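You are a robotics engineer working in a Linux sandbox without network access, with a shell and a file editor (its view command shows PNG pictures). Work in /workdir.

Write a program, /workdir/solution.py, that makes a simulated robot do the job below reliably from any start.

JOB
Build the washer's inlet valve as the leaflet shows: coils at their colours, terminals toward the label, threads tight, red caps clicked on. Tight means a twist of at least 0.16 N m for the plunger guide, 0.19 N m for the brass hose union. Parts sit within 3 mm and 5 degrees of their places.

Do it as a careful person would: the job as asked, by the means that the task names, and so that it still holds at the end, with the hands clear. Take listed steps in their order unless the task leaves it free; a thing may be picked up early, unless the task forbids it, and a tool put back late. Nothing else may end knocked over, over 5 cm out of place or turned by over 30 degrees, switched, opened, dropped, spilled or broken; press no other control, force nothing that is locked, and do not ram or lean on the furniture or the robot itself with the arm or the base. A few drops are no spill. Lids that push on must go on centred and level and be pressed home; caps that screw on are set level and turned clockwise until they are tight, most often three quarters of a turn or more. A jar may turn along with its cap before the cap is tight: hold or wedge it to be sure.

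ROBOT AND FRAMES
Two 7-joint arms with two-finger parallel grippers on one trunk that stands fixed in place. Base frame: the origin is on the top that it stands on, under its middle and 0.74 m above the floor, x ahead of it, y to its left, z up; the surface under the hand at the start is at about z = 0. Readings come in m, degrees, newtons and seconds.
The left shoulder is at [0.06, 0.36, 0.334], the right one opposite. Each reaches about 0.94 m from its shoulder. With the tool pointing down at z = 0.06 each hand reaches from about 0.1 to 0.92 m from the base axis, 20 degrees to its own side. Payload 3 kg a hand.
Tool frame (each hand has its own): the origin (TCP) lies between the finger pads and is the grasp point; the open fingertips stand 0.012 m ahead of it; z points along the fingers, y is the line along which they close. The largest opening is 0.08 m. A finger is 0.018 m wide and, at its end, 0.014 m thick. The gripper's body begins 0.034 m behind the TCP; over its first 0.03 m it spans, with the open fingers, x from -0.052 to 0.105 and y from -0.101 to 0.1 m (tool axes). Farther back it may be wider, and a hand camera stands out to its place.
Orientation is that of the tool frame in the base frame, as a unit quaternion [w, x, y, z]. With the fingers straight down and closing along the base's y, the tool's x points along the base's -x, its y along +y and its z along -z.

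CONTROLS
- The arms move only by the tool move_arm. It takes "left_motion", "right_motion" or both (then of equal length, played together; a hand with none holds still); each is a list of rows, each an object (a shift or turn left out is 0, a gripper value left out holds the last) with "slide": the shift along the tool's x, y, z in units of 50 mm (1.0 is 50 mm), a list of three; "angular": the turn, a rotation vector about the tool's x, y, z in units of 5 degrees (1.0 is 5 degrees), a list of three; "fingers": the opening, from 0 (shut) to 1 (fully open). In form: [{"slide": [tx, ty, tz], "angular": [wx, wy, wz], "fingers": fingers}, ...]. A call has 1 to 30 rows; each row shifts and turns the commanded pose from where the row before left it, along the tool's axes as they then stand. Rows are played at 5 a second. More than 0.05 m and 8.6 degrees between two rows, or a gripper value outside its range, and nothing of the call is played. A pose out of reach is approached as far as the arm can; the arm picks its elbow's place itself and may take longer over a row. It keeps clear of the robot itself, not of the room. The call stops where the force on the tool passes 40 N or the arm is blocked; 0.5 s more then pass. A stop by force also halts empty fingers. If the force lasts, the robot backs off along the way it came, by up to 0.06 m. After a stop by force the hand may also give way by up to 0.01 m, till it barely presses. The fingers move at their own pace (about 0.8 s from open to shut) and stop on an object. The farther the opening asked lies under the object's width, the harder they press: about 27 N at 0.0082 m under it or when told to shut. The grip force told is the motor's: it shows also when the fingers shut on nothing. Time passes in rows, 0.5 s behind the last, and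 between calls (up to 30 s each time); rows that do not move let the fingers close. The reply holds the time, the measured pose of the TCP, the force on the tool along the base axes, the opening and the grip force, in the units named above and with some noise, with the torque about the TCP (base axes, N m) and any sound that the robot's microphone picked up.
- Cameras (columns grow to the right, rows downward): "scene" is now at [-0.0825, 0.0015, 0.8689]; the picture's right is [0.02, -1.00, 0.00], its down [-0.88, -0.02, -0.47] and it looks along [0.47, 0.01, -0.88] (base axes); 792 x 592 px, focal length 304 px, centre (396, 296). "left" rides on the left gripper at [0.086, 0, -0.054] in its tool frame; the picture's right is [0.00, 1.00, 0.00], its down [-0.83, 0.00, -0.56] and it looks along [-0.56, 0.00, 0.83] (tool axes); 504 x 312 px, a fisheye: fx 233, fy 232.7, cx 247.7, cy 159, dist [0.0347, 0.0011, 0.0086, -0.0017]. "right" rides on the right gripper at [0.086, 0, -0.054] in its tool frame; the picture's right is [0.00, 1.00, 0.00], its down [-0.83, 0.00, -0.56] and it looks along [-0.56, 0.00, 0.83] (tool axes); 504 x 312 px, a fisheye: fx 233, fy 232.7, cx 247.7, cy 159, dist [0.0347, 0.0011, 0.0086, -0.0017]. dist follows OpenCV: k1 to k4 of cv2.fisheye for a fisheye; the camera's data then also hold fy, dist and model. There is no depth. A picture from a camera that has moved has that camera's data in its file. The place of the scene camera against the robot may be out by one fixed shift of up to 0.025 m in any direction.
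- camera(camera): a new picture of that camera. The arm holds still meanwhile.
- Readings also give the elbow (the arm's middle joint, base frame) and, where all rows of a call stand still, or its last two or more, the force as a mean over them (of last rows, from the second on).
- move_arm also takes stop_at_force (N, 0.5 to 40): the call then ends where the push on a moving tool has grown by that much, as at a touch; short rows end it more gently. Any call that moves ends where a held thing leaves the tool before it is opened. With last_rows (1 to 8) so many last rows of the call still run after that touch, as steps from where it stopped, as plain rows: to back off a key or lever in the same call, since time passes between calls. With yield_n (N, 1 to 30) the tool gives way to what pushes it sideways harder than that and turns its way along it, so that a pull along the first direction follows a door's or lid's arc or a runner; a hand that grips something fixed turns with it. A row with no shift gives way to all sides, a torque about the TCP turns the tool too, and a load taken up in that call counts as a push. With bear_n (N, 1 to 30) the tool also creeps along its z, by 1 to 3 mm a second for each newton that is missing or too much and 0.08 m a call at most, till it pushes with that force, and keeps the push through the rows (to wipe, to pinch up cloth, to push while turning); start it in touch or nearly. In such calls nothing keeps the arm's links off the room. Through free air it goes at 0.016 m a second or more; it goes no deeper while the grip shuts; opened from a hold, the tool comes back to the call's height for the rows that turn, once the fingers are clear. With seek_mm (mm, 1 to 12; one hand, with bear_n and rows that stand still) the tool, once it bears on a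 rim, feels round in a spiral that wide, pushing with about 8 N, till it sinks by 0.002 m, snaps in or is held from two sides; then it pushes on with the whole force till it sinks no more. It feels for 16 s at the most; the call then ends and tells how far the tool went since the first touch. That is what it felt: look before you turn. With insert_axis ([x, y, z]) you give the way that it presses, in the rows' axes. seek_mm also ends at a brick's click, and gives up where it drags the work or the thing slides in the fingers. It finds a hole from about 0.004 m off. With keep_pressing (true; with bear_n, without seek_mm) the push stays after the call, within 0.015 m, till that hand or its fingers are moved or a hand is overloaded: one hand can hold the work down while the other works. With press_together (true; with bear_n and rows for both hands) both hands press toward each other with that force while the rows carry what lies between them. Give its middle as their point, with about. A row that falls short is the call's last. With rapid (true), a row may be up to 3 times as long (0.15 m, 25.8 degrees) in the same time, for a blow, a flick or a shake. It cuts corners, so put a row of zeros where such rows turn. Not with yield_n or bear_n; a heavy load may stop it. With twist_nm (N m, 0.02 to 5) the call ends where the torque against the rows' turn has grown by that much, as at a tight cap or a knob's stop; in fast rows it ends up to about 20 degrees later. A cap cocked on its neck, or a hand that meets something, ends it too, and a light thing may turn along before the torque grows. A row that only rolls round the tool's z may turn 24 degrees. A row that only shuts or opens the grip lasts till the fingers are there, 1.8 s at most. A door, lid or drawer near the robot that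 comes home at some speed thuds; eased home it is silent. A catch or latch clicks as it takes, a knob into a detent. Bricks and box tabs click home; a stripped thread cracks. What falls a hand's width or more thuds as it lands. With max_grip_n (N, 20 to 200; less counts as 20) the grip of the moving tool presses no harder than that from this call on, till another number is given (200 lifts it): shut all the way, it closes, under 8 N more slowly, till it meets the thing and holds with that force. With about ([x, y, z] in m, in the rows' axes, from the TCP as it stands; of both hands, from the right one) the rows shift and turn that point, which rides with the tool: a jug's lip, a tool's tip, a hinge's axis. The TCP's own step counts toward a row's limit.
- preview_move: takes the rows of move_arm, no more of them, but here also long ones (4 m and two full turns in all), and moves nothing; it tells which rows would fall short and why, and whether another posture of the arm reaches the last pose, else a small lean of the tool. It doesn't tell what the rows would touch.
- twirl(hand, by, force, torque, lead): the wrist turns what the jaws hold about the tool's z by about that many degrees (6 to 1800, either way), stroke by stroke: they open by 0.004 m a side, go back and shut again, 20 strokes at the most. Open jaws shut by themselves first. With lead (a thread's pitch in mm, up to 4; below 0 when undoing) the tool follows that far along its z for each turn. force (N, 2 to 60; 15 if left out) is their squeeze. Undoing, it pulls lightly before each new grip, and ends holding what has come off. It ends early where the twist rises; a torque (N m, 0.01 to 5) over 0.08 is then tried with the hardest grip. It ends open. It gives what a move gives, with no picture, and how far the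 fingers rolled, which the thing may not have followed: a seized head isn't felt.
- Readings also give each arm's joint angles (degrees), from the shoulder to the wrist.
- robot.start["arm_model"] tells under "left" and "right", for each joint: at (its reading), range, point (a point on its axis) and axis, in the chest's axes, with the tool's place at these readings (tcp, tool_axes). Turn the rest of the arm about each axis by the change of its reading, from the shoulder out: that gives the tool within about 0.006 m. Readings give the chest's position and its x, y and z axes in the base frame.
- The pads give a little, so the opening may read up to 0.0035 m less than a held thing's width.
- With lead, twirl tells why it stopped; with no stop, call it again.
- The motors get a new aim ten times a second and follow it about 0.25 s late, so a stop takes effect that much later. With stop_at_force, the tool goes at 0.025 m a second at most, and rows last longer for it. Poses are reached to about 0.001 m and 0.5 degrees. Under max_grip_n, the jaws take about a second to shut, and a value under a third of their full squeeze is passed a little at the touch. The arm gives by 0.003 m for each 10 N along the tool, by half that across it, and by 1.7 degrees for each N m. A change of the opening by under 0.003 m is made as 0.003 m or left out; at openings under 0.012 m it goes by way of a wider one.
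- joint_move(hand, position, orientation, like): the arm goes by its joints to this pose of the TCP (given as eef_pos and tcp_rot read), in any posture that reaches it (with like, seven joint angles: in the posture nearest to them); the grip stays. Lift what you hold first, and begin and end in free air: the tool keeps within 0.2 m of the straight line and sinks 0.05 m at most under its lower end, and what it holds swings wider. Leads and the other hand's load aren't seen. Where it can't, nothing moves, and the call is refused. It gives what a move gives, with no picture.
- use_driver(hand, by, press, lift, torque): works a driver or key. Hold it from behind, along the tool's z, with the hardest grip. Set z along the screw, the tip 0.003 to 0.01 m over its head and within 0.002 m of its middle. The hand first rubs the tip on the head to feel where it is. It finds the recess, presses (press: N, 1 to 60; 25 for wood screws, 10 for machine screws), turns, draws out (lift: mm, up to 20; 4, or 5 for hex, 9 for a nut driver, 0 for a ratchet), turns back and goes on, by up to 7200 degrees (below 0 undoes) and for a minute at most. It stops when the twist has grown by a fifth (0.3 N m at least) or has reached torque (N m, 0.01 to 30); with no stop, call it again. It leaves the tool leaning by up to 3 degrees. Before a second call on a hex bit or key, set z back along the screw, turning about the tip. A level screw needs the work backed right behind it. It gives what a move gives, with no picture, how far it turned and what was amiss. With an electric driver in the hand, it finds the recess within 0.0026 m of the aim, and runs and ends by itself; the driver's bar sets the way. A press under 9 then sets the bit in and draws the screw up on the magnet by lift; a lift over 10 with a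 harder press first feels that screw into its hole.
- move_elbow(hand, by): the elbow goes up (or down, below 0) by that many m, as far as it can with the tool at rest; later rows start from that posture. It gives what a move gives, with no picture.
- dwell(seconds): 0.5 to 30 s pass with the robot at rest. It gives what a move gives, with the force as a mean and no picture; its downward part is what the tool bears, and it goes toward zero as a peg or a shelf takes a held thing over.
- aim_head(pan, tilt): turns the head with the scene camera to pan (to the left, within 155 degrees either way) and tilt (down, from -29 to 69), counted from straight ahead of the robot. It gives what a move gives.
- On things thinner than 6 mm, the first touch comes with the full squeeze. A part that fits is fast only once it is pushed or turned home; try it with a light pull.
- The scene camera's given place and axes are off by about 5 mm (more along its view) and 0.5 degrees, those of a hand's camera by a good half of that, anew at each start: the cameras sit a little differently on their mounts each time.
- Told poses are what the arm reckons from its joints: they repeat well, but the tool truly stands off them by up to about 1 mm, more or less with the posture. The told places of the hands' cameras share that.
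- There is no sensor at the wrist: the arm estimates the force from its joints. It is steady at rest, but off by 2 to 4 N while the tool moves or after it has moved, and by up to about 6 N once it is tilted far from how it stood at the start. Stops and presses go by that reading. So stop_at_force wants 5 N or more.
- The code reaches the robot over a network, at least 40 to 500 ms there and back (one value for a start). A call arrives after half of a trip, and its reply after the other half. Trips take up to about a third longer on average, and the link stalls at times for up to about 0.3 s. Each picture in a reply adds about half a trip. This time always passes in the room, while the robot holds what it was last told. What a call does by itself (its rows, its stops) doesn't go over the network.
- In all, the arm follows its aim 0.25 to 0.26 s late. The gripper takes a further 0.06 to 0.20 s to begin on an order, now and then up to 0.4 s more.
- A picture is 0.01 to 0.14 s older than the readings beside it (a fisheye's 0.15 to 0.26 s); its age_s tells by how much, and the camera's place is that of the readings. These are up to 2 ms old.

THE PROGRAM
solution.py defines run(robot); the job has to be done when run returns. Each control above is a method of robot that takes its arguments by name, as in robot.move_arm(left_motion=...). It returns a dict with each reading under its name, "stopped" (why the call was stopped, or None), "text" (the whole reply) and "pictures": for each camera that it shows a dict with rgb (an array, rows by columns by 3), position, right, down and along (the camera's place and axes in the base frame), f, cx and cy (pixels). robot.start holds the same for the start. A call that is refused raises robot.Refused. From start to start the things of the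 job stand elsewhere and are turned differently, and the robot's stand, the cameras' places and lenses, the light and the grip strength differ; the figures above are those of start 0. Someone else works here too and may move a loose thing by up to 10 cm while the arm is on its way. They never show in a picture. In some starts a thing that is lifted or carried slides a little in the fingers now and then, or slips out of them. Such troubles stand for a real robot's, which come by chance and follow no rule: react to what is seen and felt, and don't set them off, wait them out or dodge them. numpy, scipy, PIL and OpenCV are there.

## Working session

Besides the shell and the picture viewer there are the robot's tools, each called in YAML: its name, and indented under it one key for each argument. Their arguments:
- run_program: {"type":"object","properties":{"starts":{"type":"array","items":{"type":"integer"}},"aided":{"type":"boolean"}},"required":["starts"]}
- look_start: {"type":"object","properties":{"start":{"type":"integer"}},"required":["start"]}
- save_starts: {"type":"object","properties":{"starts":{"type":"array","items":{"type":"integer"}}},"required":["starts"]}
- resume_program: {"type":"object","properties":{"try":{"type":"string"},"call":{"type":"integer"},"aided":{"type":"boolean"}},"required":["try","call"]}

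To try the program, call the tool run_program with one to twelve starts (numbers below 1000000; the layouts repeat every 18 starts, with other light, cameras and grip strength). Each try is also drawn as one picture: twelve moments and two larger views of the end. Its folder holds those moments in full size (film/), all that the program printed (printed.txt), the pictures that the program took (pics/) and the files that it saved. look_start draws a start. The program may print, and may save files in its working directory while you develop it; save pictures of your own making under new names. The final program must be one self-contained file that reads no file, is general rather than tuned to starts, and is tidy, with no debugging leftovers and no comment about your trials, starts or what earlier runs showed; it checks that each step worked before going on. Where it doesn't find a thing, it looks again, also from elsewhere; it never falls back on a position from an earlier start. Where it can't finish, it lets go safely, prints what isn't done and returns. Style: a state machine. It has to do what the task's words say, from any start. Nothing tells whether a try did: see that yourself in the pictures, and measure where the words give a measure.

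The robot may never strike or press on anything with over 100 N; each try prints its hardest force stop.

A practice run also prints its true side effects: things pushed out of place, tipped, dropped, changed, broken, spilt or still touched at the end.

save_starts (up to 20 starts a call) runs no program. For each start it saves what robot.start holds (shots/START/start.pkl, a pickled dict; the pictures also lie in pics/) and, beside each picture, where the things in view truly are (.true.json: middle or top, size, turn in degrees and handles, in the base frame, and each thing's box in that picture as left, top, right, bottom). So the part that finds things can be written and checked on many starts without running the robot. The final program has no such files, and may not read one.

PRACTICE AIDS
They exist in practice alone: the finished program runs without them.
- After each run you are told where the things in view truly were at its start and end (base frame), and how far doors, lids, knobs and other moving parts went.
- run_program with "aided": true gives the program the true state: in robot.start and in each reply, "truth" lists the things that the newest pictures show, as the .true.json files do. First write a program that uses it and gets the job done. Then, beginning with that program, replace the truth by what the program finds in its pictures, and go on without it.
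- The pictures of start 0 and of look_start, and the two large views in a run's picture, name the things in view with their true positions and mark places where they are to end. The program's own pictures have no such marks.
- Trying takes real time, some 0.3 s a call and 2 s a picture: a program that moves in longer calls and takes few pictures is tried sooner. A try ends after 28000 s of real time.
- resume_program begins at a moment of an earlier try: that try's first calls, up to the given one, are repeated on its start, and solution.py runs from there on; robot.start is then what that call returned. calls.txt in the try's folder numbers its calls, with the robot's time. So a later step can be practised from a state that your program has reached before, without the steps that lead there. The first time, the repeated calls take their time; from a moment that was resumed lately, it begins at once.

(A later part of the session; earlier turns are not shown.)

```bash
cd /workdir; cat w/src/f_arm.py w/src/g_find.py
```

```text
# ---------------------------------------------------------------- the arms

class Trouble(Exception):
    """A step did not go as planned."""


class Dropped(Trouble):
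    """The part has left the fingers."""


class Arm:
    NEAREST, FARTHEST = 213, 705      # how near to the shoulder and how far from it the wrist's middle gets
    WRIST = np.array([0.0, 0.0, -207.0])

    def __init__(self, robot, side):
        self.robot, self.side = robot, side
        self.sign = 1 if side == 'left' else -1
        self.shoulder = np.array([60.0, 360.0 * self.sign])
        self.parking = tool_pose((330, 620 * self.sign, 330), 40 * self.sign)
        self.reading = robot.start
        self.mount, self.white, self.valve = None, 1.0, None      # known once its camera is calibrated
        self.barred, self.heard = [], ''                          # poses that it did not reach, sounds since its last grip

    def call(self, control, **arguments):
        """Gives why the call was stopped, or None."""
        self.reading = getattr(self.robot, control)(**arguments)
        self.heard += str(self.reading.get('heard') or '')
        if 'left the tool' in (self.reading['stopped'] or ''):
            raise Dropped('the part slipped out of the fingers')
        return self.reading['stopped']

    @property
    def pose(self):
        w, x, y, z = self.reading[f'{self.side}_tcp_rot']
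        pose = shift(*np.array(self.reading[f'{self.side}_eef_pos']) * 1000)
        pose[:3, :3] = Rotation.from_quat([x, y, z, w]).as_matrix()
        return pose

    @property
    def opening(self):
        return self.reading[f'{self.side}_gripper_width'] * 1000

    @property
    def holding(self):
        return self.reading[f'{self.side}_grasp_force'] > 0.6

    def look(self):
        picture = self.robot.camera(camera=self.side)['pictures'][self.side]
        return View(picture, self.mount, self.white, [Thing(fingers_shape(self.opening), self.pose)])

    def spoke(self, pose):
        """The level way from the shoulder to the wrist."""
        return apply(pose, self.WRIST)[:2] - self.shoulder

    def span(self, pose):
        """The distance from the shoulder to the wrist's middle, which lies 88 mm off the tool's axis."""
        way = pose[:3, :3].T @ (apply(pose, self.WRIST) - (*self.shoulder, 334))
        return np.hypot(length(way[:2]) - 88, way[2])

    def easy_yaw(self, point):
        """The yaw at which the last joint is in the middle of its range."""
        return heading(point[:2] - self.shoulder) - 45 * self.sign

    def split(self, pose):
        """A pose's yaw, counted the way the last joint can turn, and its lean as a rotation vector."""
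        _, _, z, w = Rotation.from_matrix((pose @ DOWN)[:3, :3]).as_quat()
        middle = self.easy_yaw(apply(pose, self.WRIST))
        yaw = middle + wrap(np.degrees(2 * np.arctan2(z, w)) - middle)
        return yaw, rotation_vector(turn('z', -yaw) @ pose @ DOWN)

    def strain(self, pose):
        """From 0 for an easy pose to 1 at the limit of what the arm is likely to reach."""
        if any(apart(pose, other) < 12 and np.abs(pose - other)[:3, :3].max() < 0.15 for other in self.barred):
            return np.inf
        wrist, spoke = apply(pose, self.WRIST), self.spoke(pose)
        mast = length(self.shoulder + spoke * np.clip(-self.shoulder @ spoke / (spoke @ spoke), 0, 1))
        neighbour = length(np.array([wrist[:2], pose[:2, 3]]) - self.shoulder * (1, -1)).min()
        return max(0, (abs(self.split(pose)[0] - self.easy_yaw(wrist)) - 100) / 50, (197 - mast) / 35, (235 - neighbour) / 40,
                   1 + max(self.NEAREST - self.span(pose), self.span(pose) - self.FARTHEST) / 50)

    def line(self, start, goal, step=45.0, angle=8.4):
        """The poses along the straight way from start to goal."""
        (yaw0, lean0), (yaw1, lean1) = self.split(start), self.split(goal)
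        way = goal[:3, 3] - start[:3, 3]
        count = int(np.ceil(max(1e-3, length(way) / step, (abs(yaw1 - yaw0) + length(lean1 - lean0)) / angle)))
        return [shift(*start[:3, 3] + share * way) @ turn('z', yaw0 + share * (yaw1 - yaw0))
                @ nudge([0, 0, 0, *lean0 + share * (lean1 - lean0)]) @ DOWN
                for share in np.arange(1, count + 1) / count]

    def route(self, start, goal, relief, points):
        """Up, across and down to goal, so that the points, which ride with the tool, pass low over everything."""
        poses = [start, *self.line(start, goal, 12, 4)]
        steps = np.arange(len(poses))
        for _ in range(3):
            for step, pose in enumerate(poses):
                spoke = self.spoke(pose)
                out = np.clip(self.NEAREST + 35 - self.span(pose), 0, 5 * min(step, steps[-1] - step))
                poses[step] = shift(*spoke * out / length(spoke)) @ pose
            need = np.array([pose[2, 3] + max(0, 12 - relief.gap(apply(pose, points), 9)) for pose in poses])
            need = np.max(need - 12 * np.maximum(np.abs(steps[:, None] - steps) - 1, 0), axis=1)
            need = np.minimum(np.maximum.accumulate(need), np.maximum.accumulate(need[::-1])[::-1])
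            poses = [shift(z=height - pose[2, 3]) @ pose for pose, height in zip(poses, need)]
        way = [start]
        for stop in (poses[0], *poses[:-1:2], poses[-1], poses[-1], goal, goal, goal):
            way += self.line(way[-1], stop, 35)
        return way[1:]

    def rows(self, poses):
        steps = [inverse(last) @ pose for last, pose in zip([self.pose, *poses], poses)]
        return [{'slide': (step[:3, 3] / 50).tolist(), 'angular': (rotation_vector(step) / 5).tolist()} for step in steps]

    def reaches(self, *routes):
        some = [pose for route in routes for pose in (*route[:-1:1 + len(route) // (25 // len(routes))], route[-1])]
        reply = self.robot.preview_move(**{f'{self.side}_motion': self.rows(some)})
        say('   preview', len(some), reply['text'][:230]) if 'every row is in reach' not in reply else None  #DBG
        return 'every row is in reach' in reply

    def follow(self, poses, **options):
        """Plays the poses. Gives why it was stopped, or None."""
        rows = self.rows(poses)
        for first in range(0, len(rows), 30):
            if self.call('move_arm', **{f'{self.side}_motion': rows[first:first + 30]}, **options):
                break
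        return self.reading['stopped']

    def go(self, poses):
        """Plays a way through free air."""
        for way in (poses, poses[-1:] * 3):
            if self.follow(way) or not 2 < length(self.pose[:3, 3] - poses[-1][:3, 3]) < 20:
                break
        if self.reading['stopped'] or length(self.pose[:3, 3] - poses[-1][:3, 3]) > 4:
            say('   go', self.reading['stopped'], six(poses[-1], self.pose), self.reading[f'{self.side}_joint angles'])  #DBG
            raise Trouble(f'the {self.side} hand did not get where it was sent')

    def step(self, goal, step=6):
        """Goes a short way straight to goal, and settles there."""
        self.go([*self.line(self.pose, goal, step, 7), goal, goal])

    def rise(self, height):
        self.step(shift(z=height) @ self.pose)

    def lift(self, height):
        """Rises gently. Gives whether what it holds came along."""
        return not self.follow(self.line(self.pose, shift(z=height) @ self.pose, 5), stop_at_force=15)

    def lower(self, goal, step=1.0, force=7):
        """Goes slowly straight down onto goal. Gives whether it touched something."""
        over = shift(z=self.pose[2, 3] - goal[2, 3]) @ goal
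        return bool(self.follow(self.line(self.pose, over) + self.line(over, goal, step), stop_at_force=force))

    def press(self, force, **options):
        """Bears straight down with a force."""
        axis = (self.pose[:3, :3].T @ -UP).tolist()
        self.follow([self.pose] * 10, bear_n=force, insert_axis=axis, **options)

    def fingers(self, opening, force=200):
        self.heard = ''
        self.call('move_arm', **{f'{self.side}_motion': [{'fingers': float(np.clip(opening / 80, 0, 1))}]}, max_grip_n=force)

    def screw(self, angle, step, **options):
        """Turns clockwise along the thread. Gives why it was stopped, or None."""
        return self.follow([self.pose @ shift(z=PITCH * roll / 360) @ turn('z', roll) for roll in range(step, angle + 1, step)], **options)

    @property
    def crooked(self):
        return abs(self.reading[f'{self.side}_joint angles'][2]) > 25

    def straighten(self):
        """Brings the elbow back over the line from the shoulder to the wrist. The hand has to be high in free air."""
        swing = heading(self.spoke(self.pose))
        self.call('joint_move', hand=self.side, position=list(self.reading[f'{self.side}_eef_pos']),
                  orientation=list(self.reading[f'{self.side}_tcp_rot']),
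                  like=[-swing, 0, 0, 125, 0, 55, self.split(self.pose)[0] - swing])
        say('   straightened', self.reading[f'{self.side}_joint angles'])  #DBG


# ---------------------------------------------------------------- finding things

def find_valve(view, low, high, step, yaws):
    """The likeliest pose of the valve between two corners of the bench, with its score."""
    places = grid(low, high, step)
    scores = np.array([scan([view], VALVE, turn('z', yaw), places) for yaw in yaws])
    which, where = np.unravel_index(scores.argmax(), scores.shape)
    return scores[which, where], Thing(VALVE, shift(*places[where]) @ turn('z', yaws[which]))


def label_white(views, valve):
    """How the views show the white of the valve's label."""
    points = np.array([[-88, side * y, 12.3] for side in (-1, 1) for y in range(70, 105, 3)], float)
    colours = np.vstack([view.sample('rgb', pixels[view.shows(pixels)])
                         for view in views for pixels in [view.visible(valve, points, view.covers)[1]]])
    return np.median(colours / (colours.mean(1, keepdims=True) + 1e-6), 0)


def seat_colours(views, valve):
    """The colours of the dots at the three seats, or None if they are not plain to see."""
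    patches = [[(-18.1, y + dy, z) for dy in range(-5, 6) for z in range(18, 33)] if y else
               [(x, dy, 30.1) for x in range(-38, -23) for dy in range(-5, 6)] for y in SEAT_Y]

    def likeness(patch, colour):
        shown = [view.sample(colour, pixels) * view.sample('clear', pixels)
                 for view in views for pixels in [view.visible(valve, np.array(patch, float))[1]]]
        return max(np.sort(values)[-20:].sum() / 20 for values in shown)

    table = np.array([[likeness(patch, colour) for colour in COLOURS] for patch in patches])
    say('   dots', (table * 100).round().tolist())  #DBG
    ranked = sorted((np.prod(table[range(3), order] + 0.05), order) for order in itertools.permutations(range(3)))
    return [COLOURS[number] for number in ranked[-1][1]] if ranked[-1][0] > 4 * ranked[-2][0] else None


def wall(valve, foot):
    """The heights of the leaflet, which leans back from a line so far behind the valve."""
    return np.clip(1.7 * (apply(inverse(valve.pose), Relief.points(1))[..., 0] - foot), 0, TALLEST)


def map_bench(views, valve, known):
    """Gives the trays, and the ground's heights: whatever is not bare bench, a tray or known is taken to be tall."""
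    points = Relief.points(2)
    bench, tray, weights = np.zeros((3, *points.shape[:2]), np.float32)
    for view in views:
        distance = length(points - view.eye)
        near = distance < 480
        likeness = np.zeros_like(bench)
        pixels, raised = view.project(points[near]), view.project(points[near] + 8 * UP)
        likeness[near] = view.sample('bench', pixels) * view.sample('clear', pixels)
        bench = np.maximum(bench, cv2.blur(likeness, (3, 3)))
        weight = view.sample('clear', raised) * (distance[near] / 200) ** -4
        tray[near] += view.sample('tray', raised) * weight
        weights[near] += weight

    def patches(mask):
        mask = cv2.morphologyEx(mask.astype(np.uint8), cv2.MORPH_OPEN, np.ones((3, 3)))
        count, labels, stats, _ = cv2.connectedComponentsWithStats(mask)
        return [labels == number for number in sorted(range(1, count), key=lambda n: -stats[n, cv2.CC_STAT_AREA])[:6]]

    trays = []
    for patch in patches(tray > 0.4 * weights + 1e-3):
        middle, size, yaw = cv2.minAreaRect(points[patch][:, :2].astype(np.float32))
        if 2000 < patch.sum() and max(size) < 400 and length(middle - valve.pose[:2, 3]) < 400:
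            long = size[0] > size[1]
            trays.append(Thing(tray_shape(max(size) / 2 + 1, min(size) / 2 + 1), shift(*middle) @ turn('z', yaw + 90 * (not long))))
    free = patches((bench > 0.4) | (Relief(0, [valve, *trays, *known]).height(points, 12) > 0))[0]
    rise = 3.4 * cv2.distanceTransform((~free).astype(np.uint8), cv2.DIST_L2, 5)
    local = apply(inverse(valve.pose), points)
    behind = local[~free & (local[..., 0] > 150) & (np.abs(local[..., 1]) < 100), 0]
    ground = cv2.resize(np.minimum(rise, TALLEST), Relief.SIZE[::-1])
    return trays, np.maximum(ground, wall(valve, behind.min(initial=300)))


def find_parts(views, kinds, places, others):
    """Finds upright parts of the kinds listed. A site that looks like several kinds goes to the one that needs it most."""
    finds = []
    for kind in dict.fromkeys(kinds):
        attitudes = [turn('z', yaw) for yaw in np.arange(0, 360 / kind.sides, 10)] if kind.sides else [np.eye(4)]
        found = spot(views, kind.shape, attitudes, places, kinds.count(kind) + (1 if kind.sides else 6), others, kind.twins)
        finds += [(score / kind.least, Part(kind.shape, thing.pose, kind)) for score, thing in found]
        say('  ', kind.name, *(f'{score:.2f}@{thing.pose[0, 3]:.0f},{thing.pose[1, 3]:.0f}' for score, thing in found[:4]))  #DBG
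    finds = sorted((find for find in finds if find[0] > 1), key=lambda find: find[0])
    merits, parts = np.zeros((len(kinds), len(finds))), {}
    for merit, part in finds:
        site = max(number for number, (_, other) in enumerate(finds) if length(other.middle[:2] - part.middle[:2]) < 16)
        for row in (row for row, kind in enumerate(kinds) if kind is part.kind):
            merits[row, site], parts[row, site] = np.log(merit), part
    return [parts[pair] for pair in zip(*linear_sum_assignment(merits, maximize=True)) if pair in parts]


def lies(kind):
    """The poses in which a part may rest on level ground, with its middle over the origin."""
    shape, tilts = FALLEN[kind]
    poses = []
    for turned in [turn('y', tilt) for tilt in tilts] + [turn('x', 90)] * (kind.sides == 4):
        step = 6 if kind is BAR else 12 if kind.sides or 10 < lean(turned) < 170 else 360
        alike = kind is PLUNGER or (kind is BAR and lean(turned) < 1)
        turned = shift(*-apply(turned, shape.middle)[:2], -apply(turned, shape.skin[:, :3])[:, 2].min()) @ turned
        poses += [turn('z', yaw) @ turned for yaw in range(0, 180 if alike else 360, step)]
    return poses


def find_stray(views, kind, attitudes, places, others, count=1):
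    """The likeliest poses of a part that may rest in any way at one of the places, as pairs of a score and a thing."""
    return spot(views, FALLEN[kind][0], attitudes, places, count, others, spread=(2, 2, 2, 5, 5, 8))


def settle(thing, kind):
    """The part that a thing is: upright if it nearly is, and if round, with its y axis level."""
    axis = thing.pose[:3, 2] * (-1 if kind is PLUNGER and thing.pose[2, 2] < 0 else 1)
    tilt = np.degrees(np.arccos(np.clip(axis[2], -1, 1)))
    if tilt < 8:
        turned = turn('z', heading(thing.pose[:, 0]) * bool(kind.sides))
    else:
        turned = attitude(thing.pose) if kind.sides else turn('z', heading(axis)) @ turn('y', tilt)
    return Part(kind.shape if tilt < 8 else thing.shape, shift(*thing.middle - apply(turned, thing.shape.middle)) @ turned, kind)
```

```bash
cd /workdir; cat w/src/h_bench.py
```

```text
# ---------------------------------------------------------------- the workplace

ROOM_COSTS = (np.inf, 200, 80, 40, 20, 8, 0)


def grip_pose(kind, yaw, tilt=0.0, deeper=0.0):
    """The tool's pose in the frame of an upright part, with the middle of the pads on its axis."""
    height = kind.tips - deeper + 12 * np.cos(np.radians(tilt)) + 9 * abs(np.sin(np.radians(tilt)))
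    pose = tool_pose((0, 0, height), yaw, tilt)
    return shift(*-3.5 * pose[:2, 2]) @ pose


@dataclass
class Plan:
    """A way to take a part to a target, which may be a place on the valve.

    grip is the tool's pose in the part's frame, width the part's between the fingers, aside the hand's offset before it shuts."""
    cost: float
    part: Part
    grip: np.ndarray
    width: float
    aside: float = 0
    arm: Arm = None
    target: np.ndarray = None
    place: Part = None

    @property
    def opening(self):
        return self.width + 10 + 2 * abs(self.aside)

    @property
    def take(self):
        return self.part.pose @ self.grip @ shift(y=self.aside)


def exact_grips(part):
    """The ways to take a part that are exact enough to fit it."""
    kind = part.kind
    if not part.upright:
        return []
    if kind is BAR:
        return [Plan(8 * tilt + 2 * abs(aside) + abs(along), part, shift(y=along) @ grip_pose(kind, yaw, tilt), kind.width, aside)
                for yaw in (90, 270) for tilt in (0, 12) for aside in (0, 7, -7, 14, -14, 20, -20) for along in (0, 29, -29)]
    if kind.sides:
        return [Plan(8 * tilt, part, grip_pose(kind, yaw, tilt, 0 if yaw % 180 else 4), kind.width)
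                for yaw in range(0, 360, 90) for tilt in (0, 12)]
    return [Plan(2 * tilt, part, grip_pose(kind, yaw, tilt, tilt / 30), kind.width)
            for yaw in range(0, 360, 15) for tilt in (0, 12, 22, 32, 40, 47)]


def rough_grips(part):
    """The ways to take a part, however it lies, that are good enough to move it."""
    kind, body, plans = part.kind, Relief(0, [part]), []
    if kind.sides or 20 < lean(part.pose) < 160:
        axes = [0] if kind is BAR else [0, 1] if kind.sides else [1]
        yaws = [heading(part.pose[:, axis]) + side for axis in axes if abs(part.pose[2, axis]) < 0.6 for side in (90, -90)]
    else:
        yaws = range(0, 360, 30)
    points = ([(0, y, 2.5) for y in (0, 29, -29, 80, -80)] if kind is BAR else
              [(0, 0, min(kind.tips + 6.5, kind.shape.height - 4) + more) for more in (0, 4)])
    for yaw, tilt, point, depth in itertools.product(yaws, (-28, -20, -10, 0, 12, 22, 32, 40, 47), points, (3.5, 6.5, 9.5, 12)):
        take = tool_pose(apply(part.pose, point), yaw, tilt) @ shift(z=-depth)
        x, y, z = apply(inverse(take), part.skin).T
        width = 2 * np.abs(y[(np.abs(x) < 10) & (z < 12.5)]).max(initial=0)
        if -3 < width - kind.width < 11 and body.gap(apply(take, PALM), 3) > 1:
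            cost = abs(tilt) + 8 * depth + 10 * abs(width - kind.width) + length(np.subtract(point, points[0]))
            plans.append(Plan(cost, part, inverse(part.pose) @ take, width))
    return plans


def turnings(plan):
    """How a part can be put down on the origin by tilting the hand, as pairs of a cost and its pose.

    It had best come to stand; else it is put down as it lay, or on its side if it was upside down."""
    kind, before = plan.part.kind, lean(plan.part.pose)
    tilt = np.degrees(np.arcsin(plan.take[2, 0]))
    for more in {0, before, -before} | ({47 - tilt, 55 - tilt, 62 - tilt} if before > 40 else set()):
        turned = attitude(plan.take @ turn('y', more) @ inverse(plan.grip))
        after, skin = lean(turned), apply(turned, plan.part.shape.skin[:, :3])
        turned = shift(*-skin.mean(0)[:2], -skin[:, 2].min()) @ turned
        lift = max(0, 5.5 - apply(turned @ plan.grip, PALM)[:, 2].min(), 1 - apply(turned @ plan.grip, finger_points(30))[:, 2].min())
        stands = after < (9 if kind is PLUNGER else 35 if kind is BAR else 24)
        if -29 < tilt + more < 63 and lift < 10 and (stands or not more or (before > 135 and after < 110)):
            yield 8 * lift + (4 * after if stands else 300 + 3 * after), shift(z=lift) @ turned


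class Bench:
    """What the robot knows of its workplace, and the moves that depend on it. One arm works while the other is parked."""

    def __init__(self, robot):
        self.arms = [Arm(robot, 'right'), Arm(robot, 'left')]
        self.arm, self.valve, self.ground = None, None, TALLEST
        self.trays, self.stands, self.loose, self.fitted = [], [], [], []
        self.views = []

    def others(self, but=None):
        """The things that may hide another."""
        return [thing for thing in (self.valve, *self.fitted, *self.loose) if thing and thing is not but]

    def relief(self, but=None):
        return Relief(self.ground, [*self.others(but), *self.trays, *self.stands])

    def route(self, arm, start, goal, load=np.zeros((0, 3))):
        return arm.route(start, goal, self.relief(), np.vstack([PALM, finger_points(round(arm.opening)), load]))

    def straighten(self, arm):
        """Takes a hand high up and untwists its arm there."""
        high = shift(z=max(0, TALLEST + 70 - arm.pose[2, 3])) @ arm.pose
        arm.follow(arm.line(arm.pose, high))
        if arm.pose[2, 3] > TALLEST + 50:
            arm.straighten()

    def travel(self, arm, goal, load=np.zeros((0, 3))):
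        """Takes a hand, and the points of its load, over everything to goal."""
        if not arm.reaches(self.route(arm, arm.pose, goal, load)):
            if arm.crooked:
                self.straighten(arm)
            if not arm.reaches(self.route(arm, arm.pose, goal, load)):
                arm.barred.append(goal)
                raise Trouble(f'the {arm.side} hand does not reach there')
        arm.go(self.route(arm, arm.pose, goal, load))

    def rehearse(self, plan):
        """Whether the arm reaches both ends of a plan. An end that it does not reach is barred from later plans."""
        arm, ends = plan.arm, (plan.take, plan.target @ plan.grip)
        self.use(arm)
        load = apply(inverse(plan.grip), plan.part.shape.skin[:, :3])
        carry = self.route(arm, *ends, load)
        for _ in range(2):
            fetch = self.route(arm, arm.pose, ends[0])
            if arm.reaches(fetch, carry):
                return True
            if not arm.crooked:
                break
            self.straighten(arm)
        arm.barred.append(ends[arm.reaches(fetch)])
        return False

    def park(self, arm):
        if length(arm.pose[:3, 3] - arm.parking[:3, 3]) > 20:
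            self.travel(arm, arm.parking)
        if arm.crooked:
            arm.straighten()

    def able(self):
        """The arms that can work on the valve."""
        return [arm for arm in self.arms if arm.strain(tool_pose(self.valve.pose[:3, 3], arm.easy_yaw(self.valve.pose[:, 3]))) < 0.9]

    def use(self, arm):
        if arm is not self.arm:
            for other in self.arms:
                if other is not arm:
                    self.park(other)
            self.arm = arm
        if arm.mount is None:
            self.calibrate(arm)

    def calibrate(self, arm):
        """Looks at the valve from five sides, and fits both its pose and the mount of the hand's camera."""
        views, seeds, guess = [], [], self.valve.pose
        arm.fingers(80)
        for offset, roll in (((0, 0, 200), -130), ((10, 45, 160), -65), ((20, -45, 160), 0), ((40, 0, 160), 65), ((-10, 0, 150), 130)):
            point = apply(guess, offset)
            self.travel(arm, tool_pose(point, arm.easy_yaw(point) + roll * arm.sign * -1))
            view, reach = arm.look(), 16 if seeds else 45
            yaws = heading(guess[:, 0]) + np.array([-3, 0, 3] if seeds else [-8, -4, 0, 4, 8])
            score, seed = find_valve(view, guess[:2, 3] - reach, guess[:2, 3] + reach, 1.5, yaws)
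            say('   valve view', score, seed.pose[:2, 3])  #DBG
            if score > 0.2:
                guess = seed.pose
                fit(seed, [view], [3, 3, 3, 0.5, 0.5, 2], reaches=(5, 4, 3, 2, 1.5))
                views.append(view)
                seeds.append(seed)
        if len(views) < 4:
            raise Trouble(f'the {arm.side} hand does not see the valve')
        valve = Thing(VALVE, guess)
        arm.mount = fit(valve, views, [5, 5, 0, 0, 0, 2], self.fitted, (20, 3, 2, 1.2, 1.2), mount=np.eye(4), seeds=seeds)
        arm.valve, arm.white = valve.pose, label_white(views, valve)
        for view in views:
            view.rebalance(arm.white)
        if not self.views:
            self.valve = valve
        self.views += views
        say('calibrated', arm.side, valve.pose[:2, 3], heading(valve.pose[:, 0]), six(np.eye(4), arm.mount))  #DBG

    def look_at(self, target, distance, yaw=0.0, tilt=0.0):
        """A picture of a point, taken as nearly as may be at that yaw and tilt."""
        relief, options = self.relief(), []
        for turned, tilted, more in itertools.product(range(-180, 180, 15), (0, 15, 30), (0, 40, 80)):
            pose = viewpoint(target, distance + more, yaw + turned, tilted)
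            if relief.room(shift(z=-12) @ pose, 80) == 6:
                options += [(abs(turned) + 2 * abs(tilted - tilt) + more + 150 * arm.strain(pose) + 250 * (arm is not self.arm), arm, pose)
                            for arm in self.able() if arm.strain(pose) < 0.8]
        for _, arm, pose in sorted(options, key=lambda option: option[0])[:8]:
            self.use(arm)
            if arm.opening < 70:
                arm.fingers(80)
            with contextlib.suppress(Trouble):
                self.travel(arm, pose)
                return [arm.look()]
        return []

    def look_round(self, target, distance, yaws):
        return [view for yaw in yaws for view in self.look_at(target, distance, yaw)]

    def surface(self, centre, radius, step):
        """The points round a centre on which a stray part might rest."""
        points = centre * (1, 1, 0) + grid((-radius, -radius), (radius, radius), step)
        points = points[(length((points - centre)[:, :2]) <= radius) & (np.abs(apply(inverse(self.valve.pose), points)[:, 1]) < 430)]
        rests, holders = ([stand for stand in self.stands if stand.shape is shape] for shape in (RESTS, HOLDER))
        points[:, 2] = Relief(0, [self.valve, *self.trays, *rests, *self.fitted]).height(points)
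        return points[Relief(self.ground, self.loose + holders).height(points, 4) < 3]

    def stroke(self, arm, grip, opening, angle):
        """The grip, turned about its axis to where the hand has the most room for a clockwise stroke."""
        relief, poses = self.relief(), [grip @ turn('z', roll) for roll in range(0, 360, 10)]
        costs = [ROOM_COSTS[relief.room(pose, opening)] + 100 * arm.strain(pose) ** 2 for pose in poses]
        totals = sum(np.roll(costs, -step) for step in range(angle // 10 + 1))
        if not np.isfinite(totals.min()):
            raise Trouble('the hand has no room to turn')
        return poses[totals.argmin()]

    def plan(self, ways, targets, relief, onward=None):
        """The easiest of the ways to take a part to a target, or None.

        targets gives the pairs of a cost and a pose for a way, the cheapest first; onward the cost of going on from there."""
        rooms = {}

        def effort(arm, pose, opening):
            key = (*np.round(pose, 2).flat, opening)
            if key not in rooms:
                rooms[key] = ROOM_COSTS[relief.room(pose, round(opening))]
            strain = max(arm.strain(pose), arm.strain(shift(z=40) @ pose)) if np.isfinite(rooms[key]) else np.inf
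            return 60 * strain ** 2 + rooms[key] if strain < 1 else np.inf

        plans = [replace(way, arm=arm, cost=way.cost + 25 * (arm is not self.arm) + effort(arm, way.take, way.opening))
                 for arm in self.able() for way in ways]
        best, least = None, np.inf
        for plan in sorted(plans, key=lambda plan: plan.cost):
            if plan.cost >= least:
                break
            yaw = plan.arm.split(plan.take)[0]
            for extra, target in targets(plan):
                cost, put = plan.cost + extra + 0.05 * abs(yaw - plan.arm.split(plan.arm.pose)[0]), target @ plan.grip
                if cost >= least:
                    break
                cost += abs(plan.arm.split(put)[0] - yaw) * (0.05 + 0.01 * min(180 - lean(put), 40))
                if cost < least:
                    cost += effort(plan.arm, put, plan.width + 6)
                if cost < least and onward:
                    cost += onward(target)
                if cost < least:
                    best, least = replace(plan, cost=cost, target=target), cost
        return best

    def resting_poses(self, part, turned, relief):
        """Where a part that is turned so has room on the bench or a tray, as pairs of a cost and a pose."""
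        valve, fine = self.valve.pose, part.kind is BAR
        places, front = apply(valve, grid((-240, -400), (150, 400), 12 if fine else 20)), apply(valve, (-150, 0, 0))
        places[:, 2] = relief.height(places)
        places, found = places[np.isin(places[:, 2], (0, TRAY_FLOOR))], []
        for yaw in range(0, 360, 15 if fine else 30):
            pose = turn('z', yaw + heading(valve[:, 1]) - heading(turned[:, 1])) @ turned
            outline = places[:, None] + apply(pose, part.shape.skin[::5, :3])
            level = (relief.height(outline, 14).max(1) == places[:, 2]) & (relief.height(outline).min(1) == places[:, 2])
            found += [(0.25 * length(place - front), place, pose) for place in places[level]]
        found.sort(key=lambda spot: spot[0])
        return [(cost, shift(*place) @ pose) for cost, place, pose in found[:300] + found[300::13]]

    def can_stand_up(self, part, relief):
        """Whether a part that lies so can be stood up in one move."""
        return any(relief.room(way.take, round(way.opening)) > 2 and min(arm.strain(way.take) for arm in self.able()) < 0.7
                   and any(lean(turned) < 40 for _, turned in turnings(way)) for way in rough_grips(part))

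    def shunt(self, part, fitting):
        """A plan that sets a part down where fitting finds a plan for it, or else where it can be stood up."""
        kind, relief, spots = part.kind, self.relief(part), {}

        def targets(plan):
            found = []
            for cost, turned in turnings(plan):
                key = tuple(np.round(turned[2], 2))
                if key not in spots:
                    spots[key] = self.resting_poses(part, turned, relief)
                found += [(cost + more, pose) for more, pose in spots[key]]
            return sorted(found, key=lambda pair: pair[0])

        @functools.lru_cache(maxsize=None)
        def from_standing(x, y, yaw):
            plan = fitting(Part(kind.shape, shift(x, y, relief.height(np.array([x, y]))) @ turn('z', yaw), kind))
            return plan.cost if plan else np.inf

        def onward(pose):
            if lean(pose) < 40:
                return from_standing(*np.round(apply(pose, (0, 0, part.shape.middle[2]))[:2]), round(heading(pose[:, 1]) - 90) * bool(kind.sides))
            return 200 if lean(part.pose) > 135 or self.can_stand_up(replace(part, pose=pose), relief) else np.inf

        return self.plan(exact_grips(part) + rough_grips(part), targets, relief, onward)
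```

```bash
cd /workdir; sed -n 1,260p w/src/i_job.py
```

```text
# ---------------------------------------------------------------- the job

class State(Enum):
    FIND_VALVE = auto()
    SURVEY = auto()
    CHOOSE = auto()
    SEARCH = auto()
    LOCATE = auto()
    GRASP = auto()
    INSERT = auto()
    SET_DOWN = auto()
    CHECK = auto()
    RUN_DOWN = auto()
    TIGHTEN = auto()
    RECOVER = auto()
    FINISH = auto()
    DONE = auto()


class Job:
    """Each state is a method of the same name that gives the next state. A Trouble leads to RECOVER."""
    TRIES = 16        # so many plans and troubles are borne for one part
    SLIPPING = 22     # N: with this grip the fingers slip on a nut at about twice the twist that counts as tight

    def __init__(self, robot):
        self.robot, self.bench = robot, Bench(robot)
        self.steps = None                       # what is still to be fitted
        self.plan, self.origin = None, None     # the move under way, and where its part was taken from
        self.hold = None                        # the part's pose in the tool's frame
        self.near_view, self.valve = None, None
        self.leads, self.mirages = [], []       # where to look for missing parts, and where one was seen but not felt
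        self.resume, self.tries = State.FIND_VALVE, 0

    def run(self):
        state = State.FIND_VALVE
        state = dev_resume(self, state)  #DBG
        while state is not State.DONE:
            dev_save(self, state)  #DBG
            try:
                state = getattr(self, state.name.lower())()
            except (Trouble, self.robot.Refused) as trouble:
                print(f'{state.name}: {trouble}')
                say(f'!! {state.name}: {trouble}')  #DBG
                self.tries += 1
                if isinstance(trouble, Dropped) and self.hold is not None:
                    self.hold = None
                    self.lose(self.arm.pose[:3, 3])
                state = State.DONE if state is State.FINISH else State.RECOVER if self.tries < self.TRIES else State.FINISH
        if self.steps is None:
            print('Not done: nothing has been fitted.')
        elif self.steps:
            print('Not done:', ', '.join(place.kind.name for step in self.steps for place in step))
        else:
            print('The inlet valve is built.')

    @property
    def arm(self):
        return self.bench.arm

    def find_valve(self):
        """Looks with the head, with the arms put elsewhere each time, till the valve shows plainly."""
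        bench, found = self.bench, []
        lookouts = [(), *((arm, arm.parking) for arm in bench.arms[::-1]),
                    *((arm, tool_pose((420, 50 * arm.sign, 380), -40 * arm.sign)) for arm in bench.arms)]
        bench.arm, bench.valve, bench.ground = None, None, TALLEST
        for lookout in lookouts:
            if lookout:
                for arm in bench.arms:
                    if arm is not lookout[0]:
                        bench.park(arm)
                bench.travel(*lookout)
            view = View(self.robot.camera(camera='scene')['pictures']['scene'])
            found.append(find_valve(view, (220, -750), (560, 750), 3, (-8, 0, 8)))
            say('scene', found[-1][0], found[-1][1].pose[:2, 3])  #DBG
            if found[-1][0] > 0.3:
                break
        bench.valve = max(found, key=lambda pair: pair[0])[1]
        bench.ground = np.maximum(wall(bench.valve, 150), 115)
        if not bench.able():
            raise Trouble('no valve is seen within reach')
        bench.use(min(bench.able(), key=lambda arm: length(bench.valve.pose[:2, 3] - arm.shoulder)))
        self.resume = State.SURVEY
        return State.SURVEY

    def survey(self):
        """Finds the bar, the trays, the free bench, the parts on the trays and the colours of the seats."""
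        bench, valve = self.bench, self.bench.valve
        views, yaw = list(bench.views), heading(valve.pose[:, 0])
        for side in (1, -1):
            views += bench.look_at(apply(valve.pose, (-40, 270 * side, 0)), 300, yaw + 20 * self.tries)
            if side > 0:
                views += bench.look_at(apply(valve.pose, (-20, 0, 30)), 200, yaw + 20 * self.tries, 15)
        colours = seat_colours(views, valve)
        bars = spot(views, BAR.shape, [turn('z', yaw + turned) for turned in range(-30, 31, 4)],
                    apply(valve.pose, grid((60, -90), (170, 90), 2.5)) + REST_TOP * UP, 1, [valve])
        if not colours or not bars or bars[0][0] < BAR.least:
            raise Trouble('the bar or the coloured dots are not seen')
        bench.loose = [Part(BAR.shape, bars[0][1].pose, BAR)]
        bench.stands = [Thing(RESTS, shift(z=-REST_TOP) @ bars[0][1].pose)]
        bench.trays, _ = map_bench(views, valve, bench.loose + bench.stands)
        if len(bench.trays) < 2:
            raise Trouble('the trays are not seen')
        bench.ground = wall(valve, 150) + 70
        close = [view for tray in bench.trays for view in self.look_over(tray)]
        bench.trays, bench.ground = map_bench(views + close, valve, bench.loose + bench.stands)
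        self.steps = leaflet(colours)
        places = np.vstack([apply(tray.pose, grid(*(tray.shape.boxes[0][:2].T * 0.9), 1.5)) for tray in bench.trays])
        bench.loose += find_parts(close, self.missing(), places + TRAY_FLOOR * UP, [valve])
        bench.stands += [Thing(HOLDER, part.pose) for part in bench.loose if part.kind is PLUNGER]
        say('survey', colours, [kind.name for kind in self.missing()], self.arm.reading['time'])  #DBG
        self.lose(*(apply(tray.pose, (along, 0, 0)) for tray in bench.trays for along in (-70, 70)))
        self.tries = 0
        return State.CHOOSE

    def look_over(self, tray):
        ends = sorted((apply(tray.pose, (along, 0, 10)) for along in (-85, 0, 85)), key=lambda point: point[0])
        return [view for point in ends for view in self.bench.look_at(point, 190)]

    def lose(self, *points):
        """Notes that parts may be missing: they are to be looked for round the points, and then all over the bench."""
        everywhere = apply(self.bench.valve.pose, grid((-200, -320), (120, 320), 160))
        self.leads = 2 * [*points, *sorted(everywhere, key=lambda point: length(point - points[0]))]

    def missing(self):
        kinds = [place.kind for step in self.steps for place in step]
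        for part in self.bench.loose:
            kinds.remove(part.kind)
        return kinds

    def seat(self, place, height, valve=None):
        """The pose of a part at its place, with its foot at that height."""
        return (self.bench.valve.pose if valve is None else valve) @ shift(z=height - place.kind.home) @ place.pose

    def fitting(self, relief, part):
        """The easiest plan that fits a part, or None. A part that is at an open place of its kind stays with that place."""
        kind = part.kind
        place = min((place for step in self.steps for place in step if place.kind is kind),
                    key=lambda place: apart(self.seat(place, 0), part.pose) > 25)
        twins = kind.twins if kind is BAR else [np.eye(4)] if kind.sides else [turn('z', yaw) for yaw in range(0, 360, 15)]
        targets = [(0, self.seat(place, kind.rest) @ twin) for twin in twins]
        plan = self.bench.plan(exact_grips(part), lambda _: targets, relief)
        return plan and replace(plan, place=place)

    def next_plan(self):
        """The plan to go on with, or None.

        The bar is moved first of all if the coils would keep the hand from it. A part that lies on the valve goes before
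        the others of its step. A part that can't be fitted as it is taken is set down elsewhere first."""
        bench = self.bench
        earlier = [place for step in itertools.takewhile(lambda step: step[0].kind is not BAR, self.steps) for place in step]
        for bar in (part for part in bench.loose if part.kind is BAR and earlier):
            left = [part for part in bench.loose if part is not bar and all(part.kind is not place.kind for place in earlier)]
            built = [Thing(place.shape, self.seat(place, place.kind.home)) for place in earlier]
            later = Relief(bench.ground, [bench.valve, *bench.trays, *bench.stands, *bench.fitted, *left, *built])
            plan = None if self.fitting(later, bar) else bench.shunt(bar, functools.partial(self.fitting, later))
            if plan:
                return plan
        parts = [part for part in bench.loose if any(part.kind is place.kind for place in self.steps[0])]
        parts = [part for part in parts if part.pose[2, 3] > 30] or parts
        plans = [self.fitting(bench.relief(part), part) for part in parts]
        if not any(plans):
            plans = [bench.shunt(part, functools.partial(self.fitting, bench.relief(part))) for part in parts]
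        return min(filter(None, plans), key=lambda plan: plan.cost, default=None)

    def choose(self):
        """Picks the next move, and makes sure that the arm reaches both its ends."""
        self.resume = State.CHOOSE
        if self.steps and self.missing() and self.leads:
            return State.SEARCH
        self.tries += 1
        if not self.steps or self.tries > self.TRIES:
            return State.FINISH
        for _ in range(20):
            self.plan = self.next_plan()
            if not self.plan:
                break
            p = self.plan; say(f'== [{self.robot.n}] {p.part.kind.name} t{p.arm.reading["time"]:.0f}', p.arm.side, f'cost {p.cost:.0f} at', p.part.pose[:3, 3], f'lean {lean(p.part.pose):.0f}>{lean(p.target):.0f} yaw {p.arm.split(p.take)[0]:.0f}>{p.arm.split(p.target @ p.grip)[0]:.0f} tilt {np.degrees(np.arcsin(p.take[2, 0])):.0f}>{np.degrees(np.arcsin((p.target @ p.grip)[2, 0])):.0f} aside {p.aside} to', p.target[:3, 3], 'q3', p.arm.reading[p.arm.side + '_joint angles'][2])  #DBG
            if self.bench.rehearse(self.plan):
                return State.LOCATE
        if not self.plan and not any(arm.barred for arm in self.bench.arms):
            print('The next part is not found or can not be taken.')
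            return State.FINISH
        for arm in self.bench.arms:
            arm.barred.clear()
        self.tries += 3
        raise Trouble('no arm reaches the next part')

    def haunts(self, kind, centre, radius, step):
        """Where round a centre a stray part may have its foot: on any surface, in a holder, or part way into its seat."""
        nooks = [self.seat(place, height)[:3, 3] + offset for place in self.steps[0] if place.kind is kind
                 for height in np.arange(kind.rest, kind.entry, 3) for offset in grid((-4, -4), (4, 4), 2)]
        nooks += [stand.pose[:3, 3] for stand in self.bench.stands if stand.shape is HOLDER and kind is PLUNGER
                  and all(apart(stand.pose, part.pose) > 5 for part in self.bench.loose)]
        return np.vstack([self.bench.surface(centre, radius, step), *(nook for nook in nooks if length((nook - centre)[:2]) < radius)])

    def search(self):
        """Looks round the next lead for the missing parts, and at each likely one again from close by."""
        bench, centre = self.bench, self.leads.pop(0)
        if len(bench.surface(centre, 120, 10)) < 40:
            return State.CHOOSE
        others = bench.others() + bench.stands
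        yaws = sorted(wrap(40 * len(self.leads) + np.array([0, 120, 240])))
        views = [view.discount(others) for view in bench.look_round(centre * (1, 1, 0) + 20 * UP, 220, yaws)]
        for kind in self.missing():
            found = find_stray(views, kind, lies(kind), self.haunts(kind, centre, 120, 2), others, 5)
            say(f'search {kind.name}', centre, *(f'{score:.2f}@{thing.middle.round()}/{lean(thing.pose):.0f}' for score, thing in found))  #DBG
            found = [thing for score, thing in found if score > 0.17 and all(length(thing.middle - point) > 10 for point in self.mirages)]
            for thing in found[:3]:
                if self.confirm(thing, kind):
                    break
        return State.CHOOSE

    def confirm(self, thing, kind):
        """Looks at a thing from both its ends and from the side. Gives whether it is a part of that kind, which is noted."""
        bench = self.bench
        others = bench.others() + bench.stands
        yaws = sorted(wrap(heading(thing.pose[:, 2]) + np.array([0, 90, 180])))
        views = [view.discount(others) for view in bench.look_round(thing.middle, 200 if kind is BAR else 120, yaws)]
        foot = np.array([*thing.middle[:2], thing.skin[:, 2].min()])
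        places = np.vstack([foot + grid((-3, -3), (3, 3), 1), self.haunts(kind, foot, 6, 1)])
        ends = [thing.pose, thing.pose @ shift(z=thing.shape.height) @ turn('x', 180)][:2 if kind.shape.cones else 1]
        groups = [[shift(*-foot) @ pose] for pose in ends] + [list(group) for _, group in itertools.groupby(lies(kind), lambda pose: round(lean(pose)))]
        found = [pair for group in groups for pair in find_stray(views, kind, group, places, others)]
        score, thing = max(found, key=lambda pair: pair[0], default=(0, None))
        say('   confirm', *(f'{score:.2f}@{thing.middle.round(1)}/{lean(thing.pose):.0f}' for score, thing in found))  #DBG
        [snap('confirm', view, [thing], thing.middle, 60, 2) for view in views if thing]  #DBG
        if score > 0.3:
            bench.loose.append(settle(thing, kind))
        return score > 0.3

    def locate(self):
        """Looks at the part and its neighbours from just above it."""
        bench, plan = self.bench, self.plan
        part, kind = plan.part, plan.part.kind
        bench.use(plan.arm)
        bench.travel(self.arm, shift(z=max(45, part.skin[:, 2].max() + 32 - plan.take[2, 3])) @ plan.take)
        self.arm.fingers(80 if kind.sides else 50)
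        view = self.near_view = self.arm.look()
        places, spread = part.pose[:3, 3] + grid((-6, -6), (6, 6), 1), (1.5, 1.5, 0, 0, 0, 6 * (kind.sides > 0 or not part.upright))
        found = spot([view], part.shape.bare, [attitude(part.pose)], places, 1, bench.others(part), spread=spread)
        gone = [other for other in bench.loose if other is not part and apart(other.pose, part.pose) < 100
                and is_gone(view, other, bench.others(other))]
        say('   locate', [(round(float(s), 2), six(part.pose, t.pose)) for s, t in found], [other.kind.name for other in gone])  #DBG
        if not found or found[0][0] < 0.3:
            gone.append(part)
        if gone:
            snap('lost', view, gone, part.middle, 150, 2)  #DBG
            bench.loose = [other for other in bench.loose if other not in gone]
            self.lose(*(other.pose[:3, 3] for other in gone))
            raise Trouble(f'the {gone[0].kind.name} is no longer where it was')
        part.pose = found[0][1].pose
        return State.GRASP

    def grasp(self):
        """Comes down round the part, shuts the fingers on it and lifts it."""
        bench, plan, arm = self.bench, self.plan, self.arm
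        part, kind = plan.part, plan.part.kind
        arm.fingers(plan.opening)
```

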